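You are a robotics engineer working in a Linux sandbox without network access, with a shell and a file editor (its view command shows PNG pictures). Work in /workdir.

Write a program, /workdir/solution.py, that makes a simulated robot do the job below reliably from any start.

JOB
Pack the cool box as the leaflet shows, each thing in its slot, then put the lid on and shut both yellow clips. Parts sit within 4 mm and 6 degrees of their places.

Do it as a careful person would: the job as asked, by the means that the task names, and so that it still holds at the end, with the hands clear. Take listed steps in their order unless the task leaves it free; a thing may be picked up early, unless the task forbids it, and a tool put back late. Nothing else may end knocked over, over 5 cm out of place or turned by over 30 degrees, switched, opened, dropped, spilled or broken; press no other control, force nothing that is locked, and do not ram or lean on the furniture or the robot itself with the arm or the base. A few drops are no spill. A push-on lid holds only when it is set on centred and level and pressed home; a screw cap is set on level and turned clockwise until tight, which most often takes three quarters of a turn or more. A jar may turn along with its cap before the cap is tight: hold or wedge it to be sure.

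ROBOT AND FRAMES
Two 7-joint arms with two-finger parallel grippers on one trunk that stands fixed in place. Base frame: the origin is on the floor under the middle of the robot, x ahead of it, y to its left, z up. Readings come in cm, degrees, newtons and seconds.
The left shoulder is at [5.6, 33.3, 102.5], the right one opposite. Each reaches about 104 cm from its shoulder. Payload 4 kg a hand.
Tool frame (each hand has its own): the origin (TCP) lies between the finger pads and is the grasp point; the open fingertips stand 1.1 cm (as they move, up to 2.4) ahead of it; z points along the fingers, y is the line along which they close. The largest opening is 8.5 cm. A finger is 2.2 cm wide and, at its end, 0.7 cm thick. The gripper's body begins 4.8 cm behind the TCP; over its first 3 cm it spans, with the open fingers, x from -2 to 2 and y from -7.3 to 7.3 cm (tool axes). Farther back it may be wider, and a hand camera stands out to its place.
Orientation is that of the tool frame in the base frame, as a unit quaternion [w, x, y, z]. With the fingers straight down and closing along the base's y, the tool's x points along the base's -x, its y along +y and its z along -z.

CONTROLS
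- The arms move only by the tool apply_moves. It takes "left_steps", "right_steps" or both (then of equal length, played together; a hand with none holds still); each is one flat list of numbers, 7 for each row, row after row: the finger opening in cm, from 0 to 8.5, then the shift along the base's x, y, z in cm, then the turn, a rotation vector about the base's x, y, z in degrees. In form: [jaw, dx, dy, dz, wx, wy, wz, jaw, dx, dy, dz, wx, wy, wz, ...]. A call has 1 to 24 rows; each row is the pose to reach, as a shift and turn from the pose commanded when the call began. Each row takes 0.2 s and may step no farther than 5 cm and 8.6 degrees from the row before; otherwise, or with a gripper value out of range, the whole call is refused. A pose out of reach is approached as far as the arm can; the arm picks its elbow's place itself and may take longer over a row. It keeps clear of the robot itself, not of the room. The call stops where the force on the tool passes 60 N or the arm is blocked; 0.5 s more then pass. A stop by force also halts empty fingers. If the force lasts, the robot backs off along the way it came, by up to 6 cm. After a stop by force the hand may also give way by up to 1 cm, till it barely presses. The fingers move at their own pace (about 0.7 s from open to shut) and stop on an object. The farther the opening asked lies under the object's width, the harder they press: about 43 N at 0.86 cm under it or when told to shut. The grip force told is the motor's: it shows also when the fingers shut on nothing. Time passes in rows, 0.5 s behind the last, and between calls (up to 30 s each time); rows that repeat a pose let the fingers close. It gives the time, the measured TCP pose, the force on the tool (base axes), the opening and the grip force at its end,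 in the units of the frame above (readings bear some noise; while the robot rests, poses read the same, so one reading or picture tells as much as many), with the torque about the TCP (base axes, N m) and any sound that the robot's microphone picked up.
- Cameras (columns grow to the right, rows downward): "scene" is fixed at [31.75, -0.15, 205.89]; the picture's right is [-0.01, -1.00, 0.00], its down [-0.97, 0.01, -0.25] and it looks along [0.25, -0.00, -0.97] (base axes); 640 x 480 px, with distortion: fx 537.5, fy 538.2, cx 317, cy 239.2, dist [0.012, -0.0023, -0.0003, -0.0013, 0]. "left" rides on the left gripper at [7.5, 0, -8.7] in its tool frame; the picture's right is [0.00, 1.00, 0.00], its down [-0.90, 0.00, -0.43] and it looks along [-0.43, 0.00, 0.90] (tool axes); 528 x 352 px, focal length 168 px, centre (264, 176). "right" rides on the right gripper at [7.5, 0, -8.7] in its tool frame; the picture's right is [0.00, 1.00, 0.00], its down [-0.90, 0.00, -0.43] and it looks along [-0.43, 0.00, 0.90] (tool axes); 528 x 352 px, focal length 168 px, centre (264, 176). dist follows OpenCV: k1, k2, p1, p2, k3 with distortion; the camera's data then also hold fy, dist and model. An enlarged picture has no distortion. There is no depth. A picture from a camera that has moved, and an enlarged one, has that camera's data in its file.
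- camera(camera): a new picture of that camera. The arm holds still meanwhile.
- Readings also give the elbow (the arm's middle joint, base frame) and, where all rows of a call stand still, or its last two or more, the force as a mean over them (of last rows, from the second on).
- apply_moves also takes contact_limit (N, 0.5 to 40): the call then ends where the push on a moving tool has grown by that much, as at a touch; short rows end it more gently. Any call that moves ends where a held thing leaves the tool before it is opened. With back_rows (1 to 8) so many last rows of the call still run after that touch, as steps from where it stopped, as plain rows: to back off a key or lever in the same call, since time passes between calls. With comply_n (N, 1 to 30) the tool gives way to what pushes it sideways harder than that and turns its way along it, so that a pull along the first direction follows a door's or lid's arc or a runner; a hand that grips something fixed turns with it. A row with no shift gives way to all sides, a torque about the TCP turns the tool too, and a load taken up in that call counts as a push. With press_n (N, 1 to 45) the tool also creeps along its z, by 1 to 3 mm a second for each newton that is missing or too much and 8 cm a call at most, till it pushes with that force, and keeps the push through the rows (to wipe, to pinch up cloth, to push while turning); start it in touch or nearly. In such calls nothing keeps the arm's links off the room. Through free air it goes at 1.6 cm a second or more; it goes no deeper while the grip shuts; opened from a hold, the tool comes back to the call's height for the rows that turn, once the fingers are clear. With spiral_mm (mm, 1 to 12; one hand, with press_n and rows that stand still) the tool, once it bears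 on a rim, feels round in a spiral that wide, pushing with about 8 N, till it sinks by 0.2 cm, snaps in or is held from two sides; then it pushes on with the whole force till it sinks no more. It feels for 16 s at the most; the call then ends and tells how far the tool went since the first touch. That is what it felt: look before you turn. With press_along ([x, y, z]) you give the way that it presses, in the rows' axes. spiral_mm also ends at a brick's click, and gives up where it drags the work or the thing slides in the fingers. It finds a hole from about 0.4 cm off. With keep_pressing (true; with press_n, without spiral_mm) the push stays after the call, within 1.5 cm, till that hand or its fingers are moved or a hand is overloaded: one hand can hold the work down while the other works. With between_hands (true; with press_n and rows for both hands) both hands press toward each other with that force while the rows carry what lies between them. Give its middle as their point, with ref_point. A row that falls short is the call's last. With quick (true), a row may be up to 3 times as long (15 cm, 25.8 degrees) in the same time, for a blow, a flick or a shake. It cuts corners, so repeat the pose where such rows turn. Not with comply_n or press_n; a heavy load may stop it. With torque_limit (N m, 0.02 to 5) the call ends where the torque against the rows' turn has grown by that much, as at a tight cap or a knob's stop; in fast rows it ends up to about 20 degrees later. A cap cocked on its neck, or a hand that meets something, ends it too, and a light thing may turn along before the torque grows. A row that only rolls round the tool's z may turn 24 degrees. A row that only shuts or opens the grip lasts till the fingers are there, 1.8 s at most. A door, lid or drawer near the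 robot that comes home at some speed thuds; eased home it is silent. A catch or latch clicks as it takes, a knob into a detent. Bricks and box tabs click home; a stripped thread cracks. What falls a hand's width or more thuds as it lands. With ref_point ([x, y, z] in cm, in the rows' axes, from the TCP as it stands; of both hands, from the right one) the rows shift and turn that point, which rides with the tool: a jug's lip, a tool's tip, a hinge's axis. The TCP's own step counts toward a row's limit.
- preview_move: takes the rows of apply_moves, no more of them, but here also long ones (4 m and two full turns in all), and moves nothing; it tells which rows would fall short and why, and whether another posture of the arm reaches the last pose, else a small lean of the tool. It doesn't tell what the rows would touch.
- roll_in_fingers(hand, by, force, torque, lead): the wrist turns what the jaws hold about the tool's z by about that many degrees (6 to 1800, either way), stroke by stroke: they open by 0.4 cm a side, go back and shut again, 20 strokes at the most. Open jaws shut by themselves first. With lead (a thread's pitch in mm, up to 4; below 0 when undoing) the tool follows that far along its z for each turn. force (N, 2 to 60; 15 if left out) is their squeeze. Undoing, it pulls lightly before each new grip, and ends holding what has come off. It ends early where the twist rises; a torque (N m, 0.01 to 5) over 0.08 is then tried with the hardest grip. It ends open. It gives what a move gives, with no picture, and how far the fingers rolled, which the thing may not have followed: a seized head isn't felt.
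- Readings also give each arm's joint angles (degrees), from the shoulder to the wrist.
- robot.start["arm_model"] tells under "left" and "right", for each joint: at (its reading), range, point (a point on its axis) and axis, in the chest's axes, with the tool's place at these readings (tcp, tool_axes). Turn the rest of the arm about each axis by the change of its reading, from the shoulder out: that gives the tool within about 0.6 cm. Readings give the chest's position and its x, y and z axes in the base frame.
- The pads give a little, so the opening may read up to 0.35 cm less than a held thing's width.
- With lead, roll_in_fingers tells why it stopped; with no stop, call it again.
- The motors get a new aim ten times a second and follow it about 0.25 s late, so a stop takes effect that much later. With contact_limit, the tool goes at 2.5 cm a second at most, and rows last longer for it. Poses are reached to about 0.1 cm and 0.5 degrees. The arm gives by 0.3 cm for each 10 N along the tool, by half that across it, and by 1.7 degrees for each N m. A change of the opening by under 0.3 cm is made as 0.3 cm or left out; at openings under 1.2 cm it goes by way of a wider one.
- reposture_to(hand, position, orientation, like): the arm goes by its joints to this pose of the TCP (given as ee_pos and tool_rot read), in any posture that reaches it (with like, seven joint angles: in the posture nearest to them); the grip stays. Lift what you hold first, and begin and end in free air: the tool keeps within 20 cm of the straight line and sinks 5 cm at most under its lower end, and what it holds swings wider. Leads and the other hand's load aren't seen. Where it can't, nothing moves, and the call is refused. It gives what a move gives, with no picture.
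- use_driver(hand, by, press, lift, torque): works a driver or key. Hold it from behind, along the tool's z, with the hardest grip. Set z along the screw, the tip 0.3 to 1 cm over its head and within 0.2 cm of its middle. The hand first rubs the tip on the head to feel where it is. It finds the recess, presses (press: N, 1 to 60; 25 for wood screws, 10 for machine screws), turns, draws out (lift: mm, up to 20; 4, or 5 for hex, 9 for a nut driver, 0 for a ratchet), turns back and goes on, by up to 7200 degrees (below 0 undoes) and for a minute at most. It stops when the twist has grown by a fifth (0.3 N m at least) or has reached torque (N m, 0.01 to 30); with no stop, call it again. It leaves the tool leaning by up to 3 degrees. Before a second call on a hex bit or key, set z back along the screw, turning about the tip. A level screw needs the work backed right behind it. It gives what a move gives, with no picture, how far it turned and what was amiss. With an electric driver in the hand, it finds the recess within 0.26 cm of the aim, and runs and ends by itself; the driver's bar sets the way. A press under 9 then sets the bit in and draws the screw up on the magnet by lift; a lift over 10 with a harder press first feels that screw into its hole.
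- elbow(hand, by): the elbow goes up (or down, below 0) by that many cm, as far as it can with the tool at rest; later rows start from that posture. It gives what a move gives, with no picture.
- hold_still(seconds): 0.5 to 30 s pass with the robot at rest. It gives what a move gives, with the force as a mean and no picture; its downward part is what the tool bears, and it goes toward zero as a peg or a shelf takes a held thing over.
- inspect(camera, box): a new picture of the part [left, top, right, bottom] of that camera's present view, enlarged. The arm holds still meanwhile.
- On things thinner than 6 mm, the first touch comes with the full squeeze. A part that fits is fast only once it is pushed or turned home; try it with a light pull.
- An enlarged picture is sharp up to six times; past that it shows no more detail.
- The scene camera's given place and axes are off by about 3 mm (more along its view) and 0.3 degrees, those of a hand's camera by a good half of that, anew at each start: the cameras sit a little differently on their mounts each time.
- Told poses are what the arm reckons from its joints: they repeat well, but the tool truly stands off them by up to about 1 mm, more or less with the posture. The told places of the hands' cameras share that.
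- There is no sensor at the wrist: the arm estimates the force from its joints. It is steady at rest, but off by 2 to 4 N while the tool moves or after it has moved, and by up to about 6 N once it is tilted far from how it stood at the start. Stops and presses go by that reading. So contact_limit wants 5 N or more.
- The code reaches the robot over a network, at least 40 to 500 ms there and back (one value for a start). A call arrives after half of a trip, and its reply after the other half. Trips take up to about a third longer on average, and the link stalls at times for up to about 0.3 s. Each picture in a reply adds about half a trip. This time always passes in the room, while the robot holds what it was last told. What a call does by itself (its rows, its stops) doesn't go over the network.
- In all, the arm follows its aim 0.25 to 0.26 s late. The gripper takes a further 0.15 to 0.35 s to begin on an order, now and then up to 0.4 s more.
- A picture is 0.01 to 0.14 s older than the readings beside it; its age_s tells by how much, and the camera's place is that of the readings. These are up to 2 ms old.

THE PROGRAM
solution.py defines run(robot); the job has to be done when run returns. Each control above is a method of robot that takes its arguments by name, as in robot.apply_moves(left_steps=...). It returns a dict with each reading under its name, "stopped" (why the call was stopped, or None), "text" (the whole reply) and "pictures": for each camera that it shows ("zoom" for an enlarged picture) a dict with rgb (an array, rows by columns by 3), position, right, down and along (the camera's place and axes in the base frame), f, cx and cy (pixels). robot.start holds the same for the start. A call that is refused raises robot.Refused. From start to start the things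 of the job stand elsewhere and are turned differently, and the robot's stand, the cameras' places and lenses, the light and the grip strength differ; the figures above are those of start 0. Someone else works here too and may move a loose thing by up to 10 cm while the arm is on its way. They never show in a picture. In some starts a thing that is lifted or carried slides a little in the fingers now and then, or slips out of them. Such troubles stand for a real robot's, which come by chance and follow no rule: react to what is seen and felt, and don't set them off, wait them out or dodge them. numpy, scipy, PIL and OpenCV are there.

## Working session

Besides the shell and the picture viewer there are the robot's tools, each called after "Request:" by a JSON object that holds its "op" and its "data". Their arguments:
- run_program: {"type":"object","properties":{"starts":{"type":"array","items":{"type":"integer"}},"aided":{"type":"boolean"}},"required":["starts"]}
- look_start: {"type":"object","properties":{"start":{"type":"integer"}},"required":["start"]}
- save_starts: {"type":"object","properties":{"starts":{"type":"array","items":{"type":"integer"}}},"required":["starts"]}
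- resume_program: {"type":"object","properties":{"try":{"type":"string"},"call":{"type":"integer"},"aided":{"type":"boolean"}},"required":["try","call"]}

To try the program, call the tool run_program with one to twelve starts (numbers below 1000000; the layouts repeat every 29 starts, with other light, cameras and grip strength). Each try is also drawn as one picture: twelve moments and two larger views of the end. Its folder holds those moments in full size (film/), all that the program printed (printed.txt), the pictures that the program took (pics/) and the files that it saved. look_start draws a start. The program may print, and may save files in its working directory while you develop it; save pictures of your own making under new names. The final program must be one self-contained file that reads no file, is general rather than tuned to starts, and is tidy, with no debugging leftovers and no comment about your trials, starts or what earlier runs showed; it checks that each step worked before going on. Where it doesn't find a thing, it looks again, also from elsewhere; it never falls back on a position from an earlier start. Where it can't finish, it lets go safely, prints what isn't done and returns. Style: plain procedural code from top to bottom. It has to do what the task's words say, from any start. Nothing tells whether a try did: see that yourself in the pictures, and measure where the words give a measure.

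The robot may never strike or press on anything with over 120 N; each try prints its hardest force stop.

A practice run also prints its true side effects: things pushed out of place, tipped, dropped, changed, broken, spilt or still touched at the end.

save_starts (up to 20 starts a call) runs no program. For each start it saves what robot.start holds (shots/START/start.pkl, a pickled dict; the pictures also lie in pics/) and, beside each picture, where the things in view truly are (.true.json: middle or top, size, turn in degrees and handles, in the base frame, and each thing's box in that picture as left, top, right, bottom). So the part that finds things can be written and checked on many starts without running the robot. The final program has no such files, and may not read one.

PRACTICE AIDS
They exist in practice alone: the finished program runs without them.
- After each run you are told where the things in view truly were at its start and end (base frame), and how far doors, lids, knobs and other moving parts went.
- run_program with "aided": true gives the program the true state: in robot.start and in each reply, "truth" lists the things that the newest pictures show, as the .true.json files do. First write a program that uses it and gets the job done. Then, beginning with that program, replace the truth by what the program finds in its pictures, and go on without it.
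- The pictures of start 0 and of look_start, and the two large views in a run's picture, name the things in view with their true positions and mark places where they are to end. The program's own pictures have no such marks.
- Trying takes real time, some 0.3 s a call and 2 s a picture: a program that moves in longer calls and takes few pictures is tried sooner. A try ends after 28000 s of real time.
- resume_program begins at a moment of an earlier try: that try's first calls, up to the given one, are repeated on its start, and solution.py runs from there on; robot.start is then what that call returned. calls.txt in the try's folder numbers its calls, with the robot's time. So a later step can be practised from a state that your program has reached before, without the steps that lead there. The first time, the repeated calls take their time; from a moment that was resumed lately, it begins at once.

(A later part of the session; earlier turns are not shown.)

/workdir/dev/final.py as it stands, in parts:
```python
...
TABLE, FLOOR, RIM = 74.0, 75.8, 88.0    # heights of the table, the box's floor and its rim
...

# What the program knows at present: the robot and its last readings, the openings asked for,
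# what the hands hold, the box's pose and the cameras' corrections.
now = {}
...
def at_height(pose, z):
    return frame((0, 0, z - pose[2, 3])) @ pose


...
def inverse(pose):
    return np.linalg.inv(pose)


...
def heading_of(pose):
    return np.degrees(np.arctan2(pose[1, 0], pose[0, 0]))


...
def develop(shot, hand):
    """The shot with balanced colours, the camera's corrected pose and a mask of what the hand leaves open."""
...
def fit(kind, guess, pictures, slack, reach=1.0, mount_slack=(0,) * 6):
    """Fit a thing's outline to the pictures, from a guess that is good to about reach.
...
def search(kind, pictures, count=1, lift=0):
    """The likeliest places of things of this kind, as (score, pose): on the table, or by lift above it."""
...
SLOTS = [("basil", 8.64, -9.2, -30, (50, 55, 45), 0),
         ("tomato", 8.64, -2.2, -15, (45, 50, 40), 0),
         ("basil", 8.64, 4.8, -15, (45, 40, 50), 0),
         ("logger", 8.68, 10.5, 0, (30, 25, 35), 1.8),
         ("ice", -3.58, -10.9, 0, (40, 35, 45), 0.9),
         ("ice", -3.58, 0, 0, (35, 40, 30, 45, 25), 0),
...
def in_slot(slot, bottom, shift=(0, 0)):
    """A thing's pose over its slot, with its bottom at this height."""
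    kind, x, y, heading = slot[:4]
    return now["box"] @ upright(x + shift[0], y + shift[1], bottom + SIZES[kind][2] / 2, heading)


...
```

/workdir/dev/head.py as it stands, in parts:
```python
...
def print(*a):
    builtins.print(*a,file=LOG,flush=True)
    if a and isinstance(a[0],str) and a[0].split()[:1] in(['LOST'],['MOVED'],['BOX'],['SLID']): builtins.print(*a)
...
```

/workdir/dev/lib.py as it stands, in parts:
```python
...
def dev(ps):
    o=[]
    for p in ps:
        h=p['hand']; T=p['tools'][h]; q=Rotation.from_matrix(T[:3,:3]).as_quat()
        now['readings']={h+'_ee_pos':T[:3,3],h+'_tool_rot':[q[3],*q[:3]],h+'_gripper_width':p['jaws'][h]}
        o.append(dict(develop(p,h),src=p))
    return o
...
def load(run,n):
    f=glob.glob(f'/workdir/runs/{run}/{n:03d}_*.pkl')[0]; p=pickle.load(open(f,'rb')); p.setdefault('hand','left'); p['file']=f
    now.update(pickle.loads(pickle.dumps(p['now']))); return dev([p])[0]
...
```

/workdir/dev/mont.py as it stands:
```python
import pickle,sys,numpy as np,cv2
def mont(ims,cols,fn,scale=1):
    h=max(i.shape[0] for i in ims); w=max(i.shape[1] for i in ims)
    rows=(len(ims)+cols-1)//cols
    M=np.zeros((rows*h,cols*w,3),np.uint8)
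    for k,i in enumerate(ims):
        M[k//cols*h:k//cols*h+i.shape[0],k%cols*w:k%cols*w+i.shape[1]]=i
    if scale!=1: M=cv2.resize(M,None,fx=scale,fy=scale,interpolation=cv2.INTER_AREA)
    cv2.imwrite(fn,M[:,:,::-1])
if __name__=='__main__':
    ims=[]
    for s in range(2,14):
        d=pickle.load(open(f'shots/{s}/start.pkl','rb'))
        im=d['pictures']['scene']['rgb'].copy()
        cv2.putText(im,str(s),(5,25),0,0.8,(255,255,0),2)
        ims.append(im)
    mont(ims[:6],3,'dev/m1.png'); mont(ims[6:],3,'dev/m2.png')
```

Request:
{"op": "run_program", "data": {"starts": [15,16,17,18,19,20,21,22,23,24]}}

```text
start 15: the program ran to its end; ended at 867 s after 491 calls; force stops 0; side effects: none; picture: runs/034_start15/film.png
truly, at the start (base frame, cm): cool box middle [67.6, -3.6, 81.0], turned -92.0 degrees; ice pack middle [74.0, 19.3, 79.5], turned -106.0 degrees; ice pack middle [76.2, 48.6, 79.5], turned -105.0 degrees; ice pack middle [61.8, 26.8, 79.5], turned -3.0 degrees; tortelloni pack middle [77.3, 27.9, 79.5], turned -97.0 degrees; tortelloni pack middle [78.4, 37.1, 79.5], turned -83.0 degrees; basil pesto jar middle [55.0, 20.3, 78.0], turned -85.0 degrees; tomato pesto jar middle [53.8, 30.4, 78.0], turned -92.0 degrees; basil pesto jar middle [57.6, 40.5, 78.0], turned -97.0 degrees; temperature logger middle [65.9, 37.6, 78.4], turned -178.0 degrees; cool box lid middle [73.7, -39.9, 77.2], turned -2.0 degrees; cool box left clip middle [68.3, 14.5, 84.6], turned to 115.0 degrees (shut 0.0, open 115.0); cool box right clip middle [67.0, -21.7, 84.6], turned to 115.0 degrees (shut 0.0, open 115.0)
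truly, at the end (base frame, cm): cool box middle [67.6, -3.6, 81.0], turned -92.0 degrees; ice pack middle [63.7, -14.4, 81.3], turned -92.0 degrees; ice pack middle [64.2, -3.5, 81.3], turned 88.0 degrees; tortelloni pack middle [63.9, -9.0, 81.3], turned 110.0 degrees; tortelloni pack middle [64.4, 1.9, 81.3], turned 110.0 degrees; basil pesto jar middle [76.5, 0.8, 79.8], turned -78.0 degrees; tomato pesto jar middle [76.3, -6.2, 79.8], turned -71.0 degrees; basil pesto jar middle [76.0, -13.2, 79.8], turned -106.0 degrees; temperature logger middle [76.6, 6.5, 80.2], turned -92.0 degrees; cool box lid middle [67.7, -3.5, 90.4], turned 88.0 degrees; cool box right clip middle [67.1, -19.1, 88.3], turned to -0.0 degrees (shut 0.0, open 115.0)
truly, parts that move: cool box left clip turns from 0 (shut) to 115 (open) degrees: 115 at the start, -0 to 115 on the way, -0 at the end; cool box right clip turns from 0 (shut) to 115 (open) degrees: 115 at the start, 0 to 115 on the way, -0 at the end
The cool box is packed and shut.

start 16: the program ran to its end; ended at 932 s after 469 calls; force stops 0; side effects: none; picture: runs/034_start16/film.png
truly, at the start (base frame, cm): cool box middle [70.5, -2.5, 81.0], turned -99.0 degrees; ice pack middle [80.6, 21.9, 79.5], turned -95.0 degrees; ice pack middle [67.2, 48.2, 79.5], turned -82.0 degrees; ice pack middle [63.8, 28.8, 79.5], turned 8.0 degrees; tortelloni pack middle [76.5, 29.0, 79.5], turned -95.0 degrees; tortelloni pack middle [76.4, 38.3, 79.5], turned -88.0 degrees; basil pesto jar middle [55.9, 21.8, 78.0], turned -81.0 degrees; tomato pesto jar middle [54.4, 29.5, 78.0], turned -87.0 degrees; basil pesto jar middle [53.4, 41.8, 78.0], turned -80.0 degrees; temperature logger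 middle [59.1, 37.0, 78.4], turned -174.0 degrees; cool box lid middle [73.9, -43.1, 77.2], turned 0.0 degrees; cool box right clip middle [67.6, -20.4, 84.6], turned to 115.0 degrees (shut 0.0, open 115.0); cool box left clip middle [73.4, 15.4, 84.6], turned to 115.0 degrees (shut 0.0, open 115.0)
truly, at the end (base frame, cm): cool box middle [70.5, -2.5, 81.0], turned -99.0 degrees; ice pack middle [65.3, -12.8, 81.3], turned -99.0 degrees; ice pack middle [66.9, -2.0, 81.3], turned 81.0 degrees; tortelloni pack middle [66.1, -7.4, 81.3], turned 89.0 degrees; tortelloni pack middle [67.9, 3.5, 81.3], turned 89.0 degrees; basil pesto jar middle [79.9, 0.9, 79.8], turned -80.0 degrees; tomato pesto jar middle [78.7, -6.0, 79.8], turned -71.0 degrees; basil pesto jar middle [77.7, -13.0, 79.8], turned -94.0 degrees; temperature logger middle [80.6, 6.5, 80.2], turned -99.0 degrees; cool box lid middle [70.6, -2.6, 90.4], turned 81.0 degrees
truly, parts that move: cool box right clip turns from 0 (shut) to 115 (open) degrees: 115 at the start, -0 to 115 on the way, -0 at the end; cool box left clip turns from 0 (shut) to 115 (open) degrees: 115 at the start, -0 to 115 on the way, -0 at the end
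The cool box is packed and shut.

start 17: the program ran to its end; ended at 1038 s after 512 calls; force stops 0; side effects: none; picture: runs/034_start17/film.png
truly, at the start (base frame, cm): cool box middle [67.8, -4.7, 81.0], turned -107.0 degrees; ice pack middle [85.5, 22.0, 79.5], turned -92.0 degrees; ice pack middle [83.5, 45.5, 79.5], turned -88.0 degrees; ice pack middle [64.5, 27.4, 79.5], turned 1.0 degrees; tortelloni pack middle [75.6, 28.2, 79.5], turned -93.0 degrees; tortelloni pack middle [75.9, 37.0, 79.5], turned -93.0 degrees; basil pesto jar middle [57.5, 20.6, 78.0], turned -82.0 degrees; tomato pesto jar middle [55.7, 29.2, 78.0], turned -79.0 degrees; basil pesto jar middle [58.0, 36.6, 78.0], turned -86.0 degrees; temperature logger middle [64.8, 39.7, 78.4], turned 174.0 degrees; cool box lid middle [72.0, -40.7, 77.2], turned 3.0 degrees; cool box right clip middle [62.5, -22.0, 84.6], turned to 115.0 degrees (shut 0.0, open 115.0); cool box left clip middle [73.1, 12.7, 84.6], turned to 115.0 degrees (shut 0.0, open 115.0)
truly, at the end (base frame, cm): cool box middle [67.8, -4.7, 81.0], turned -107.0 degrees; ice pack middle [64.3, -3.7, 81.3], turned -107.0 degrees; ice pack middle [61.3, -14.0, 81.3], turned -107.0 degrees; ice pack middle [67.7, 6.8, 81.3], turned 73.0 degrees; tortelloni pack middle [62.8, -8.9, 81.3], turned 84.0 degrees; tortelloni pack middle [66.0, 1.7, 81.3], turned 84.0 degrees; basil pesto jar middle [77.5, -2.6, 79.8], turned -89.0 degrees; tomato pesto jar middle [75.4, -9.3, 79.8], turned -86.0 degrees; basil pesto jar middle [73.4, -16.0, 79.8], turned -94.0 degrees; temperature logger middle [79.1, 2.8, 80.2], turned -107.0 degrees; cool box lid middle [67.9, -4.6, 90.4], turned 73.0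 degrees; cool box right clip middle [63.3, -19.5, 88.3], turned to -0.0 degrees (shut 0.0, open 115.0)
truly, parts that move: cool box right clip turns from 0 (shut) to 115 (open) degrees: 115 at the start, -0 to 115 on the way, -0 at the end; cool box left clip turns from 0 (shut) to 115 (open) degrees: 115 at the start, -0 to 115 on the way, -0 at the end
Trouble: the tortelloni pack slipped out of the fingers
The cool box is packed and shut.

start 18: the program ran to its end; ended at 875 s after 501 calls; force stops 0; side effects: none; picture: runs/034_start18/film.png
truly, at the start (base frame, cm): cool box middle [69.4, -2.8, 81.0], turned -87.0 degrees; ice pack middle [84.8, 18.2, 79.5], turned -83.0 degrees; ice pack middle [73.4, 47.8, 79.5], turned -95.0 degrees; ice pack middle [63.8, 30.2, 79.5], turned 4.0 degrees; tortelloni pack middle [75.5, 29.5, 79.5], turned -90.0 degrees; tortelloni pack middle [75.5, 37.0, 79.5], turned -90.0 degrees; basil pesto jar middle [56.7, 21.7, 78.0], turned -78.0 degrees; tomato pesto jar middle [54.4, 29.8, 78.0], turned -92.0 degrees; basil pesto jar middle [55.6, 39.3, 78.0], turned -77.0 degrees; temperature logger middle [63.2, 42.0, 78.4], turned -180.0 degrees; cool box lid middle [69.2, -39.6, 77.2], turned 2.0 degrees; cool box left clip middle [68.3, 15.3, 84.6], turned to 115.0 degrees (shut 0.0, open 115.0); cool box right clip middle [70.5, -20.9, 84.6], turned to 115.0 degrees (shut 0.0, open 115.0)
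truly, at the end (base frame, cm): cool box middle [69.4, -2.8, 81.0], turned -87.0 degrees; ice pack middle [66.0, -2.9, 81.3], turned -86.0 degrees; ice pack middle [66.6, -13.9, 81.3], turned -87.0 degrees; tortelloni pack middle [66.3, -8.4, 81.3], turned 106.0 degrees; tortelloni pack middle [65.6, 2.4, 81.3], turned 106.0 degrees; basil pesto jar middle [77.8, 2.5, 79.8], turned -64.0 degrees; tomato pesto jar middle [78.1, -4.4, 79.8], turned -70.0 degrees; basil pesto jar middle [78.6, -11.5, 79.8], turned -79.0 degrees; temperature logger middle [77.5, 8.3, 80.2], turned -87.0 degrees; cool box lid middle [69.5, -2.7, 90.4], turned 93.0 degrees
truly, parts that move: cool box left clip turns from 0 (shut) to 115 (open) degrees: 115 at the start, -0 to 115 on the way, -0 at the end; cool box right clip turns from 0 (shut) to 115 (open) degrees: 115 at the start, -0 to 115 on the way, -0 at the end
Trouble: the ice pack slipped out of the fingers
The cool box is packed and shut.

start 19: the program ran to its end; ended at 965 s after 496 calls; force stops 0; side effects: none; picture: runs/034_start19/film.png
truly, at the start (base frame, cm): cool box middle [64.4, -5.1, 81.0], turned -88.0 degrees; ice pack middle [81.0, 18.9, 79.5], turned -123.0 degrees; ice pack middle [67.6, 48.9, 79.5], turned -89.0 degrees; ice pack middle [64.1, 24.5, 79.5], turned -15.0 degrees; tortelloni pack middle [78.9, 29.2, 79.5], turned -94.0 degrees; tortelloni pack middle [75.2, 38.2, 79.5], turned -89.0 degrees; basil pesto jar middle [53.8, 19.5, 78.0], turned -106.0 degrees; tomato pesto jar middle [55.6, 27.2, 78.0], turned -90.0 degrees; basil pesto jar middle [57.5, 40.1, 78.0], turned -77.0 degrees; temperature logger middle [63.3, 41.9, 78.4], turned 174.0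 degrees; cool box lid middle [68.5, -40.1, 77.2], turned -1.0 degrees; cool box left clip middle [63.7, 13.0, 84.6], turned to 115.0 degrees (shut 0.0, open 115.0); cool box right clip middle [65.0, -23.2, 84.6], turned to 115.0 degrees (shut 0.0, open 115.0)
truly, at the end (base frame, cm): cool box middle [64.4, -5.1, 81.0], turned -88.0 degrees; ice pack middle [61.2, -16.1, 81.3], turned -88.0 degrees; ice pack middle [60.8, -5.2, 81.3], turned -88.0 degrees; ice pack middle [60.5, 5.6, 81.3], turned 92.0 degrees; tortelloni pack middle [61.0, -10.8, 81.3], turned 95.0 degrees; tortelloni pack middle [60.8, 0.1, 81.3], turned 95.0 degrees; basil pesto jar middle [72.9, -0.1, 79.8], turned -66.0 degrees; tomato pesto jar middle [73.2, -7.1, 79.8], turned -65.0 degrees; basil pesto jar middle [73.4, -14.1, 79.8], turned -81.0 degrees; temperature logger middle [72.6, 5.7, 80.2], turned -87.0 degrees; cool box lid middle [64.3, -5.2, 90.4], turned 92.0 degrees; cool box right clip middle [64.9, -20.6, 88.3], turned to -0.0 degrees (shut 0.0, open 115.0)
truly, parts that move: cool box left clip turns from 0 (shut) to 115 (open) degrees: 115 at the start, -0 to 115 on the way, -0 at the end; cool box right clip turns from 0 (shut) to 115 (open) degrees: 115 at the start, -0 to 115 on the way, -0 at the end
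Trouble: the basil pesto jar is not where it was seen
The cool box is packed and shut.

start 20: the program ran to its end; ended at 850 s after 469 calls; force stops 0; side effects: none; picture: runs/034_start20/film.png
truly, at the start (base frame, cm): cool box middle [65.1, -3.6, 81.0], turned -94.0 degrees; ice pack middle [73.9, 18.4, 79.5], turned -107.0 degrees; ice pack middle [76.8, 45.8, 79.5], turned -113.0 degrees; ice pack middle [61.9, 29.4, 79.5], turned 3.0 degrees; tortelloni pack middle [77.7, 28.9, 79.5], turned -94.0 degrees; tortelloni pack middle [75.5, 36.8, 79.5], turned -90.0 degrees; basil pesto jar middle [54.8, 20.6, 78.0], turned -100.0 degrees; tomato pesto jar middle [55.0, 30.4, 78.0], turned -87.0 degrees; basil pesto jar middle [54.8, 38.2, 78.0], turned -86.0 degrees; temperature logger middle [65.1, 44.6, 78.4], turned 156.0 degrees; cool box lid middle [66.8, -37.3, 77.2], turned 1.0 degrees; cool box right clip middle [63.9, -21.7, 84.6], turned to 115.0 degrees (shut 0.0, open 115.0); cool box left clip middle [66.3, 14.5, 84.6], turned to 115.0 degrees (shut 0.0, open 115.0)
truly, at the end (base frame, cm): cool box middle [65.1, -3.6, 81.0], turned -94.0 degrees; ice pack middle [61.5, -3.3, 81.3], turned -94.0 degrees; ice pack middle [60.9, -14.2, 81.3], turned -94.0 degrees; tortelloni pack middle [61.2, -8.8, 81.3], turned 74.0 degrees; tortelloni pack middle [61.9, 2.0, 81.3], turned 74.0 degrees; basil pesto jar middle [74.0, 0.6, 79.8], turned -80.0 degrees; tomato pesto jar middle [73.5, -6.3, 79.8], turned -81.0 degrees; basil pesto jar middle [73.0, -13.4, 79.8], turned -81.0 degrees; temperature logger middle [74.4, 6.3, 80.2], turned 87.0 degrees; cool box lid middle [65.0, -3.6, 90.4], turned 86.0 degrees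; cool box right clip middle [64.1, -19.0, 88.3], turned to -0.0 degrees (shut 0.0, open 115.0)
truly, parts that move: cool box right clip turns from 0 (shut) to 115 (open) degrees: 115 at the start, -0 to 115 on the way, -0 at the end; cool box left clip turns from 0 (shut) to 115 (open) degrees: 115 at the start, -0 to 115 on the way, -0 at the end
The cool box is packed and shut.

start 21: the program ran to its end; ended at 999 s after 472 calls; force stops 0; side effects: none; picture: runs/034_start21/film.png
truly, at the start (base frame, cm): cool box middle [64.5, -2.7, 81.0], turned -86.0 degrees; ice pack middle [75.9, 19.7, 79.5], turned -100.0 degrees; ice pack middle [75.9, 45.0, 79.5], turned -90.0 degrees; ice pack middle [62.5, 30.0, 79.5], turned -2.0 degrees; tortelloni pack middle [74.3, 27.7, 79.5], turned -94.0 degrees; tortelloni pack middle [81.2, 36.6, 79.5], turned -89.0 degrees; basil pesto jar middle [55.5, 20.4, 78.0], turned -96.0 degrees; tomato pesto jar middle [53.7, 29.1, 78.0], turned -105.0 degrees; basil pesto jar middle [54.9, 37.2, 78.0], turned -89.0 degrees; temperature logger middle [62.0, 41.7, 78.4], turned -176.0 degrees; cool box lid middle [69.5, -41.7, 77.2], turned -10.0 degrees; cool box left clip middle [63.2, 15.4, 84.6], turned to 115.0 degrees (shut 0.0, open 115.0); cool box right clip middle [65.9, -20.8, 84.6], turned to 115.0 degrees (shut 0.0, open 115.0)
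truly, at the end (base frame, cm): cool box middle [64.5, -2.7, 81.0], turned -86.0 degrees; ice pack middle [62.0, -13.8, 81.3], turned -86.0 degrees; ice pack middle [61.0, -2.9, 81.3], turned -86.0 degrees; tortelloni pack middle [60.7, 2.5, 81.3], turned 105.0 degrees; tortelloni pack middle [61.3, -8.4, 81.3], turned 105.0 degrees; basil pesto jar middle [72.8, 2.8, 79.8], turned -83.0 degrees; tomato pesto jar middle [73.3, -4.2, 79.8], turned -76.0 degrees; basil pesto jar middle [73.9, -11.3, 79.8], turned -90.0 degrees; temperature logger middle [72.4, 8.5, 80.2], turned -86.0 degrees; cool box lid middle [64.5, -2.8, 90.4], turned 94.0 degrees; cool box right clip middle [65.7, -18.1, 88.3], turned to -0.0 degrees (shut 0.0, open 115.0)
truly, parts that move: cool box left clip turns from 0 (shut) to 115 (open) degrees: 115 at the start, -0 to 115 on the way, -0 at the end; cool box right clip turns from 0 (shut) to 115 (open) degrees: 115 at the start, -0 to 115 on the way, -0 at the end
The cool box is packed and shut.

start 22: the program ran to its end; ended at 1109 s after 590 calls; force stops 0; side effects: none; picture: runs/034_start22/film.png
truly, at the start (base frame, cm): cool box middle [71.7, -4.4, 81.0], turned -96.0 degrees; ice pack middle [77.3, 18.9, 79.5], turned -100.0 degrees; ice pack middle [63.8, 48.0, 79.5], turned -94.0 degrees; ice pack middle [62.9, 28.9, 79.5], turned 8.0 degrees; tortelloni pack middle [74.8, 27.5, 79.5], turned -89.0 degrees; tortelloni pack middle [77.9, 36.3, 79.5], turned -86.0 degrees; basil pesto jar middle [53.3, 21.7, 78.0], turned -101.0 degrees; tomato pesto jar middle [54.4, 30.4, 78.0], turned -88.0 degrees; basil pesto jar middle [56.1, 39.7, 78.0], turned -92.0 degrees; temperature logger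 middle [64.3, 42.2, 78.4], turned 173.0 degrees; cool box lid middle [72.0, -38.1, 77.2], turned 1.0 degrees; cool box right clip middle [69.7, -22.4, 84.6], turned to 115.0 degrees (shut 0.0, open 115.0); cool box left clip middle [73.6, 13.7, 84.6], turned to 115.0 degrees (shut 0.0, open 115.0)
truly, at the end (base frame, cm): cool box middle [71.6, -4.4, 81.0], turned -96.0 degrees; ice pack middle [67.0, -14.8, 81.3], turned -96.0 degrees; ice pack middle [68.1, -4.0, 81.3], turned 84.0 degrees; tortelloni pack middle [68.8, 1.4, 81.3], turned 87.0 degrees; tortelloni pack middle [67.5, -9.5, 81.3], turned 87.0 degrees; basil pesto jar middle [80.9, -0.6, 79.8], turned -83.0 degrees; tomato pesto jar middle [80.0, -7.6, 79.8], turned -85.0 degrees; basil pesto jar middle [79.2, -14.5, 79.8], turned -119.0 degrees; temperature logger middle [81.4, 5.2, 80.2], turned 83.0 degrees; cool box lid middle [71.6, -4.4, 90.4], turned 84.0 degrees
truly, parts that move: cool box right clip turns from 0 (shut) to 115 (open) degrees: 115 at the start, -0 to 115 on the way, -0 at the end; cool box left clip turns from 0 (shut) to 115 (open) degrees: 115 at the start, 0 to 115 on the way, -0 at the end
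Trouble: the fingers were stopped on their way to the ice pack
Trouble: the fingers were stopped on their way to the ice pack
Trouble: the tortelloni pack slipped out of the fingers
Trouble: the tortelloni pack slipped out of the fingers
The cool box is packed and shut.

start 23: the program ran to its end; ended at 1035 s after 492 calls; force stops 0; side effects: none; picture: runs/034_start23/film.png
truly, at the start (base frame, cm): cool box middle [65.2, -3.8, 81.0], turned -96.0 degrees; ice pack middle [77.8, 22.4, 79.5], turned -99.0 degrees; ice pack middle [73.2, 49.3, 79.5], turned -95.0 degrees; ice pack middle [62.6, 26.5, 79.5], turned -1.0 degrees; tortelloni pack middle [80.0, 29.4, 79.5], turned -91.0 degrees; tortelloni pack middle [74.8, 38.3, 79.5], turned -88.0 degrees; basil pesto jar middle [56.7, 18.3, 78.0], turned -94.0 degrees; tomato pesto jar middle [54.0, 26.5, 78.0], turned -94.0 degrees; basil pesto jar middle [55.5, 36.7, 78.0], turned -95.0 degrees; temperature logger middle [57.1, 44.5, 78.4], turned 154.0 degrees; cool box lid middle [70.4, -38.9, 77.2], turned 10.0 degrees; cool box right clip middle [63.2, -21.8, 84.6], turned to 115.0 degrees (shut 0.0, open 115.0); cool box left clip middle [67.2, 14.2, 84.6], turned to 115.0 degrees (shut 0.0, open 115.0)
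truly, at the end (base frame, cm): cool box middle [65.2, -3.8, 81.0], turned -96.0 degrees; ice pack middle [60.7, -14.2, 81.3], turned -96.0 degrees; ice pack middle [61.8, -3.4, 81.3], turned 84.0 degrees; tortelloni pack middle [61.1, -8.9, 81.3], turned 96.0 degrees; tortelloni pack middle [62.3, 1.9, 81.3], turned 96.0 degrees; basil pesto jar middle [74.4, -0.1, 79.8], turned -73.0 degrees; tomato pesto jar middle [73.7, -7.0, 79.8], turned -75.0 degrees; basil pesto jar middle [72.8, -13.9, 79.8], turned -122.0 degrees; temperature logger middle [75.1, 5.7, 80.2], turned 84.0 degrees; cool box lid middle [65.3, -3.9, 90.4], turned 84.0 degrees; cool box right clip middle [63.5, -19.2, 88.3], turned to -0.0 degrees (shut 0.0, open 115.0)
truly, parts that move: cool box right clip turns from 0 (shut) to 115 (open) degrees: 115 at the start, -0 to 115 on the way, -0 at the end; cool box left clip turns from 0 (shut) to 115 (open) degrees: 115 at the start, -0 to 115 on the way, -0 at the end
Trouble: the basil pesto jar is not where it was seen
The cool box is packed and shut.

start 24: the program ran to its end; ended at 824 s after 487 calls; force stops 0; side effects: none; picture: runs/034_start24/film.png
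truly, at the start (base frame, cm): cool box middle [71.5, -5.5, 81.0], turned -96.0 degrees; ice pack middle [75.1, 21.5, 79.5], turned -79.0 degrees; ice pack middle [67.9, 49.5, 79.5], turned -93.0 degrees; ice pack middle [63.1, 29.2, 79.5], turned -4.0 degrees; tortelloni pack middle [76.3, 29.9, 79.5], turned -89.0 degrees; tortelloni pack middle [77.2, 37.7, 79.5], turned -92.0 degrees; basil pesto jar middle [56.0, 18.8, 78.0], turned -114.0 degrees; tomato pesto jar middle [54.2, 28.4, 78.0], turned -98.0 degrees; basil pesto jar middle [56.6, 42.2, 78.0], turned -101.0 degrees; temperature logger middle [64.3, 43.5, 78.4], turned -157.0 degrees; cool box lid middle [70.7, -43.3, 77.2], turned 16.0 degrees; cool box right clip middle [69.6, -23.5, 84.6], turned to 115.0 degrees (shut 0.0, open 115.0); cool box left clip middle [73.3, 12.5, 84.6], turned to 115.0 degrees (shut 0.0, open 115.0)
truly, at the end (base frame, cm): cool box middle [71.5, -5.5, 81.0], turned -96.0 degrees; ice pack middle [67.9, -5.2, 81.3], turned -96.0 degrees; ice pack middle [66.9, -15.9, 81.3], turned -96.0 degrees; ice pack middle [69.1, 5.7, 81.3], turned 84.0 degrees; tortelloni pack middle [67.4, -10.7, 81.3], turned 81.0 degrees; tortelloni pack middle [68.4, 0.2, 81.3], turned 81.0 degrees; basil pesto jar middle [80.5, -1.6, 79.8], turned -111.0 degrees; tomato pesto jar middle [79.7, -8.6, 79.8], turned -79.0 degrees; basil pesto jar middle [79.1, -15.6, 79.8], turned -113.0 degrees; temperature logger middle [81.1, 4.0, 80.2], turned 84.0 degrees; cool box lid middle [71.5, -5.6, 90.4], turned 84.0 degrees
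truly, parts that move: cool box right clip turns from 0 (shut) to 115 (open) degrees: 115 at the start, -0 to 115 on the way, -0 at the end; cool box left clip turns from 0 (shut) to 115 (open) degrees: 115 at the start, 0 to 115 on the way, -0 at the end
The cool box is packed and shut.
```

```bash
cd /workdir/runs; ls 034_start15; ls 034_start15/pics | head -8; ls 034_start15/pics | wc -l; ls 034_start15/film; grep -n "camera\|inspect" 034_start15/calls.txt | tail -22; cat 034_start15/pics/$(ls 034_start15/pics | grep json | tail -1)
```

```text
calls.txt
film
film.png
pics
printed.txt
solution.py
000_left.json
000_left.png
000_right.json
000_right.png
000_scene.json
000_scene.png
005_zoom.json
005_zoom.png
200
00_0s.png
01_43s.png
02_70s.png
03_105s.png
04_155s.png
05_214s.png
06_266s.png
07_373s.png
08_517s.png
09_673s.png
10_752s.png
11_867s.png
351:351 597.2 s inspect
353:353 599.3 s inspect
357:357 606.7 s inspect
364:364 614.9 s inspect
366:366 617.2 s camera
374:374 630.4 s camera
381:381 641.7 s camera
400:400 668.0 s camera
403:403 676.9 s inspect
406:406 681.5 s camera
409:409 685.4 s inspect
411:411 689.1 s inspect
414:414 695.3 s camera
419:419 704.6 s camera
427:427 717.3 s camera
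429:429 719.8 s camera
442:442 739.3 s camera
455:455 762.4 s camera
457:457 764.2 s camera
472:472 809.0 s camera
475:475 817.2 s camera
490:490 861.8 s camera
{"position": [63.79, -3.76, 116.95], "right": [-0.3812, -0.9245, -0.0027], "down": [-0.9183, 0.3791, -0.1138], "along": [0.1061, -0.0409, -0.9935], "f": 168.2, "cx": 264.0, "cy": 176.0, "age_s": 0.015}
```

```bash
cd /workdir/dev; cat > t_end.py <<'E'
import sys,glob,json,os
from mont import mont
exec(open('/workdir/dev/final.py').read())
from PIL import Image
np.set_printoptions(precision=1,suppress=True,linewidth=200)
M=np.eye(4); M[:3,:3]=np.transpose([[0,1,0],[-0.903,0,-0.43],[-0.43,0,0.903]]); M[:3,3]=(7.5,0,-8.7)
def pic(f,hand):
    s=json.load(open(f[:-3]+'json')); s['rgb']=np.array(Image.open(f).convert('RGB'))
    eye=np.eye(4); eye[:3]=np.transpose([s['right'],s['down'],s['along'],s['position']]); T=eye@inverse(M); q=Rotation.from_matrix(T[:3,:3]).as_quat()
    now['readings']={hand+'_ee_pos':T[:3,3],hand+'_tool_rot':[q[3],*q[:3]],hand+'_gripper_width':8.5}
    return develop(s,hand),s
ims=[];leaf=[]
for run in sys.argv[1:]:
    now.update(balance={},mount={'left':np.eye(4),'right':np.eye(4)})
    d=f'/workdir/runs/{run}/pics/'; f=sorted(glob.glob(d+'*_right.png'))[1]
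    z=[g for g in sorted(glob.glob(d+'*_zoom.png')) if g<f][-1]
    p0,_=pic(z,'right'); p,s=pic(f,'right')
    box=at_height(fit('box',search('box',[p0])[0][1],[p0],(2,2,.5,0,0,5),1.5)[0],0)
    box,sup,m=fit('box',box,[p],(2,2,0,0,0,5),0.8,(0,0,.15,.12,.12,0)); p['eye']=p['eye']@m; now['box']=box
    out=[]
    for slot in SLOTS:
        g=in_slot(slot,FLOOR); q,sp,_=fit(slot[0],g,[p],(.4,.4,0,0,0,5),.6); e=inverse(g)@q
        out.append(f"{slot[0][:3]} {np.linalg.norm(e[:2,3])*10:.1f}mm {heading_of(e):+.1f}d ({sp:.2f})")
    print(run,' | '.join(out))
    im=s['rgb'][20:290,114:414].copy(); im=cv2.resize(im,None,fx=1.3,fy=1.3,interpolation=cv2.INTER_CUBIC); cv2.putText(im,run[9:],(5,22),0,.8,(255,0,255),2); ims.append(im)
    sc=np.array(Image.open(d+'000_scene.png').convert('RGB')); leaf.append(sc)
mont(ims,5,'m1.png'); mont(leaf,4,'m2.png')
E
python t_end.py $(for i in 15 16 17 18 19 20 21 22 23 24; do echo 034_start$i; done)
```

```text
034_start15 bas 1.5mm +0.0d (0.75) | tom 0.7mm -0.0d (0.86) | bas 1.0mm -0.0d (0.85) | log 1.1mm -0.4d (0.38) | ice 0.9mm -0.1d (0.32) | ice 1.0mm +0.2d (1.00) | ice 4.5mm -3.9d (0.30) | pas 2.3mm -0.1d (0.97) | pas 3.1mm +0.2d (0.87)
034_start16 bas 0.8mm -0.0d (0.69) | tom 0.8mm +0.0d (0.69) | bas 0.9mm +0.0d (0.67) | log 1.6mm +0.1d (0.37) | ice 0.3mm +0.3d (0.33) | ice 1.4mm +0.0d (1.00) | ice 4.6mm -5.4d (0.25) | pas 1.3mm -0.5d (0.93) | pas 1.7mm +0.3d (0.94)
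034_start17 bas 0.2mm -0.0d (0.68) | tom 1.2mm +0.0d (0.72) | bas 0.5mm +0.0d (0.68) | log 0.5mm -1.0d (0.38) | ice 1.5mm -0.0d (0.32) | ice 1.0mm -0.1d (1.00) | ice 1.7mm -0.4d (0.34) | pas 2.1mm -0.4d (0.83) | pas 1.8mm +0.1d (0.81)
034_start18 bas 0.8mm -0.0d (0.78) | tom 1.9mm -0.0d (0.82) | bas 0.5mm -0.0d (0.85) | log 0.6mm -0.5d (0.38) | ice 0.5mm +0.1d (0.37) | ice 0.3mm +0.3d (0.99) | ice 1.6mm +0.4d (0.29) | pas 1.9mm +0.6d (0.86) | pas 2.4mm +0.9d (0.93)
034_start19 bas 1.0mm -0.0d (0.52) | tom 1.2mm +0.0d (0.79) | bas 0.9mm +0.0d (0.80) | log 0.5mm +0.4d (0.36) | ice 1.7mm +0.3d (0.31) | ice 0.6mm +0.0d (1.00) | ice 1.8mm -0.4d (0.34) | pas 1.8mm -0.1d (0.88) | pas 3.7mm -0.0d (0.92)
034_start20 bas 1.2mm -0.0d (0.62) | tom 1.8mm -0.0d (0.64) | bas 0.7mm -0.0d (0.68) | log 0.7mm -0.0d (0.39) | ice 1.3mm +0.5d (0.32) | ice 0.3mm +0.3d (1.00) | ice 4.9mm +0.0d (0.32) | pas 1.6mm +0.2d (0.68) | pas 1.6mm +0.2d (0.93)
034_start21 bas 0.7mm -0.0d (0.65) | tom 1.2mm -0.0d (0.67) | bas 0.7mm -0.0d (0.70) | log 1.0mm -0.1d (0.40) | ice 0.9mm -0.1d (0.35) | ice 0.5mm +0.1d (1.00) | ice 2.0mm -0.3d (0.38) | pas 1.0mm -0.1d (0.71) | pas 2.5mm +0.3d (0.77)
034_start22 bas 0.1mm +0.0d (0.74) | tom 0.4mm -0.0d (0.89) | bas 1.1mm -0.0d (0.91) | log 0.8mm -0.8d (0.36) | ice 1.2mm +0.4d (0.34) | ice 1.0mm -0.0d (1.00) | ice 1.1mm -0.6d (0.35) | pas 1.3mm -0.3d (0.81) | pas 2.7mm -0.3d (0.94)
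034_start23 bas 0.9mm +0.0d (0.73) | tom 0.5mm +0.0d (0.82) | bas 1.3mm +0.0d (0.87) | log 0.7mm -0.7d (0.43) | ice 1.8mm +0.0d (0.31) | ice 0.5mm +0.2d (1.00) | ice 5.4mm -0.0d (0.37) | pas 1.0mm -0.2d (0.81) | pas 2.0mm +0.2d (0.99)
034_start24 bas 0.7mm +0.0d (0.65) | tom 1.3mm +0.0d (0.70) | bas 1.1mm +0.0d (0.72) | log 0.6mm -0.3d (0.38) | ice 1.4mm +0.5d (0.31) | ice 0.9mm -0.0d (1.00) | ice 4.1mm -4.2d (0.30) | pas 1.9mm +0.1d (0.87) | pas 2.0mm +0.1d (0.81)
```

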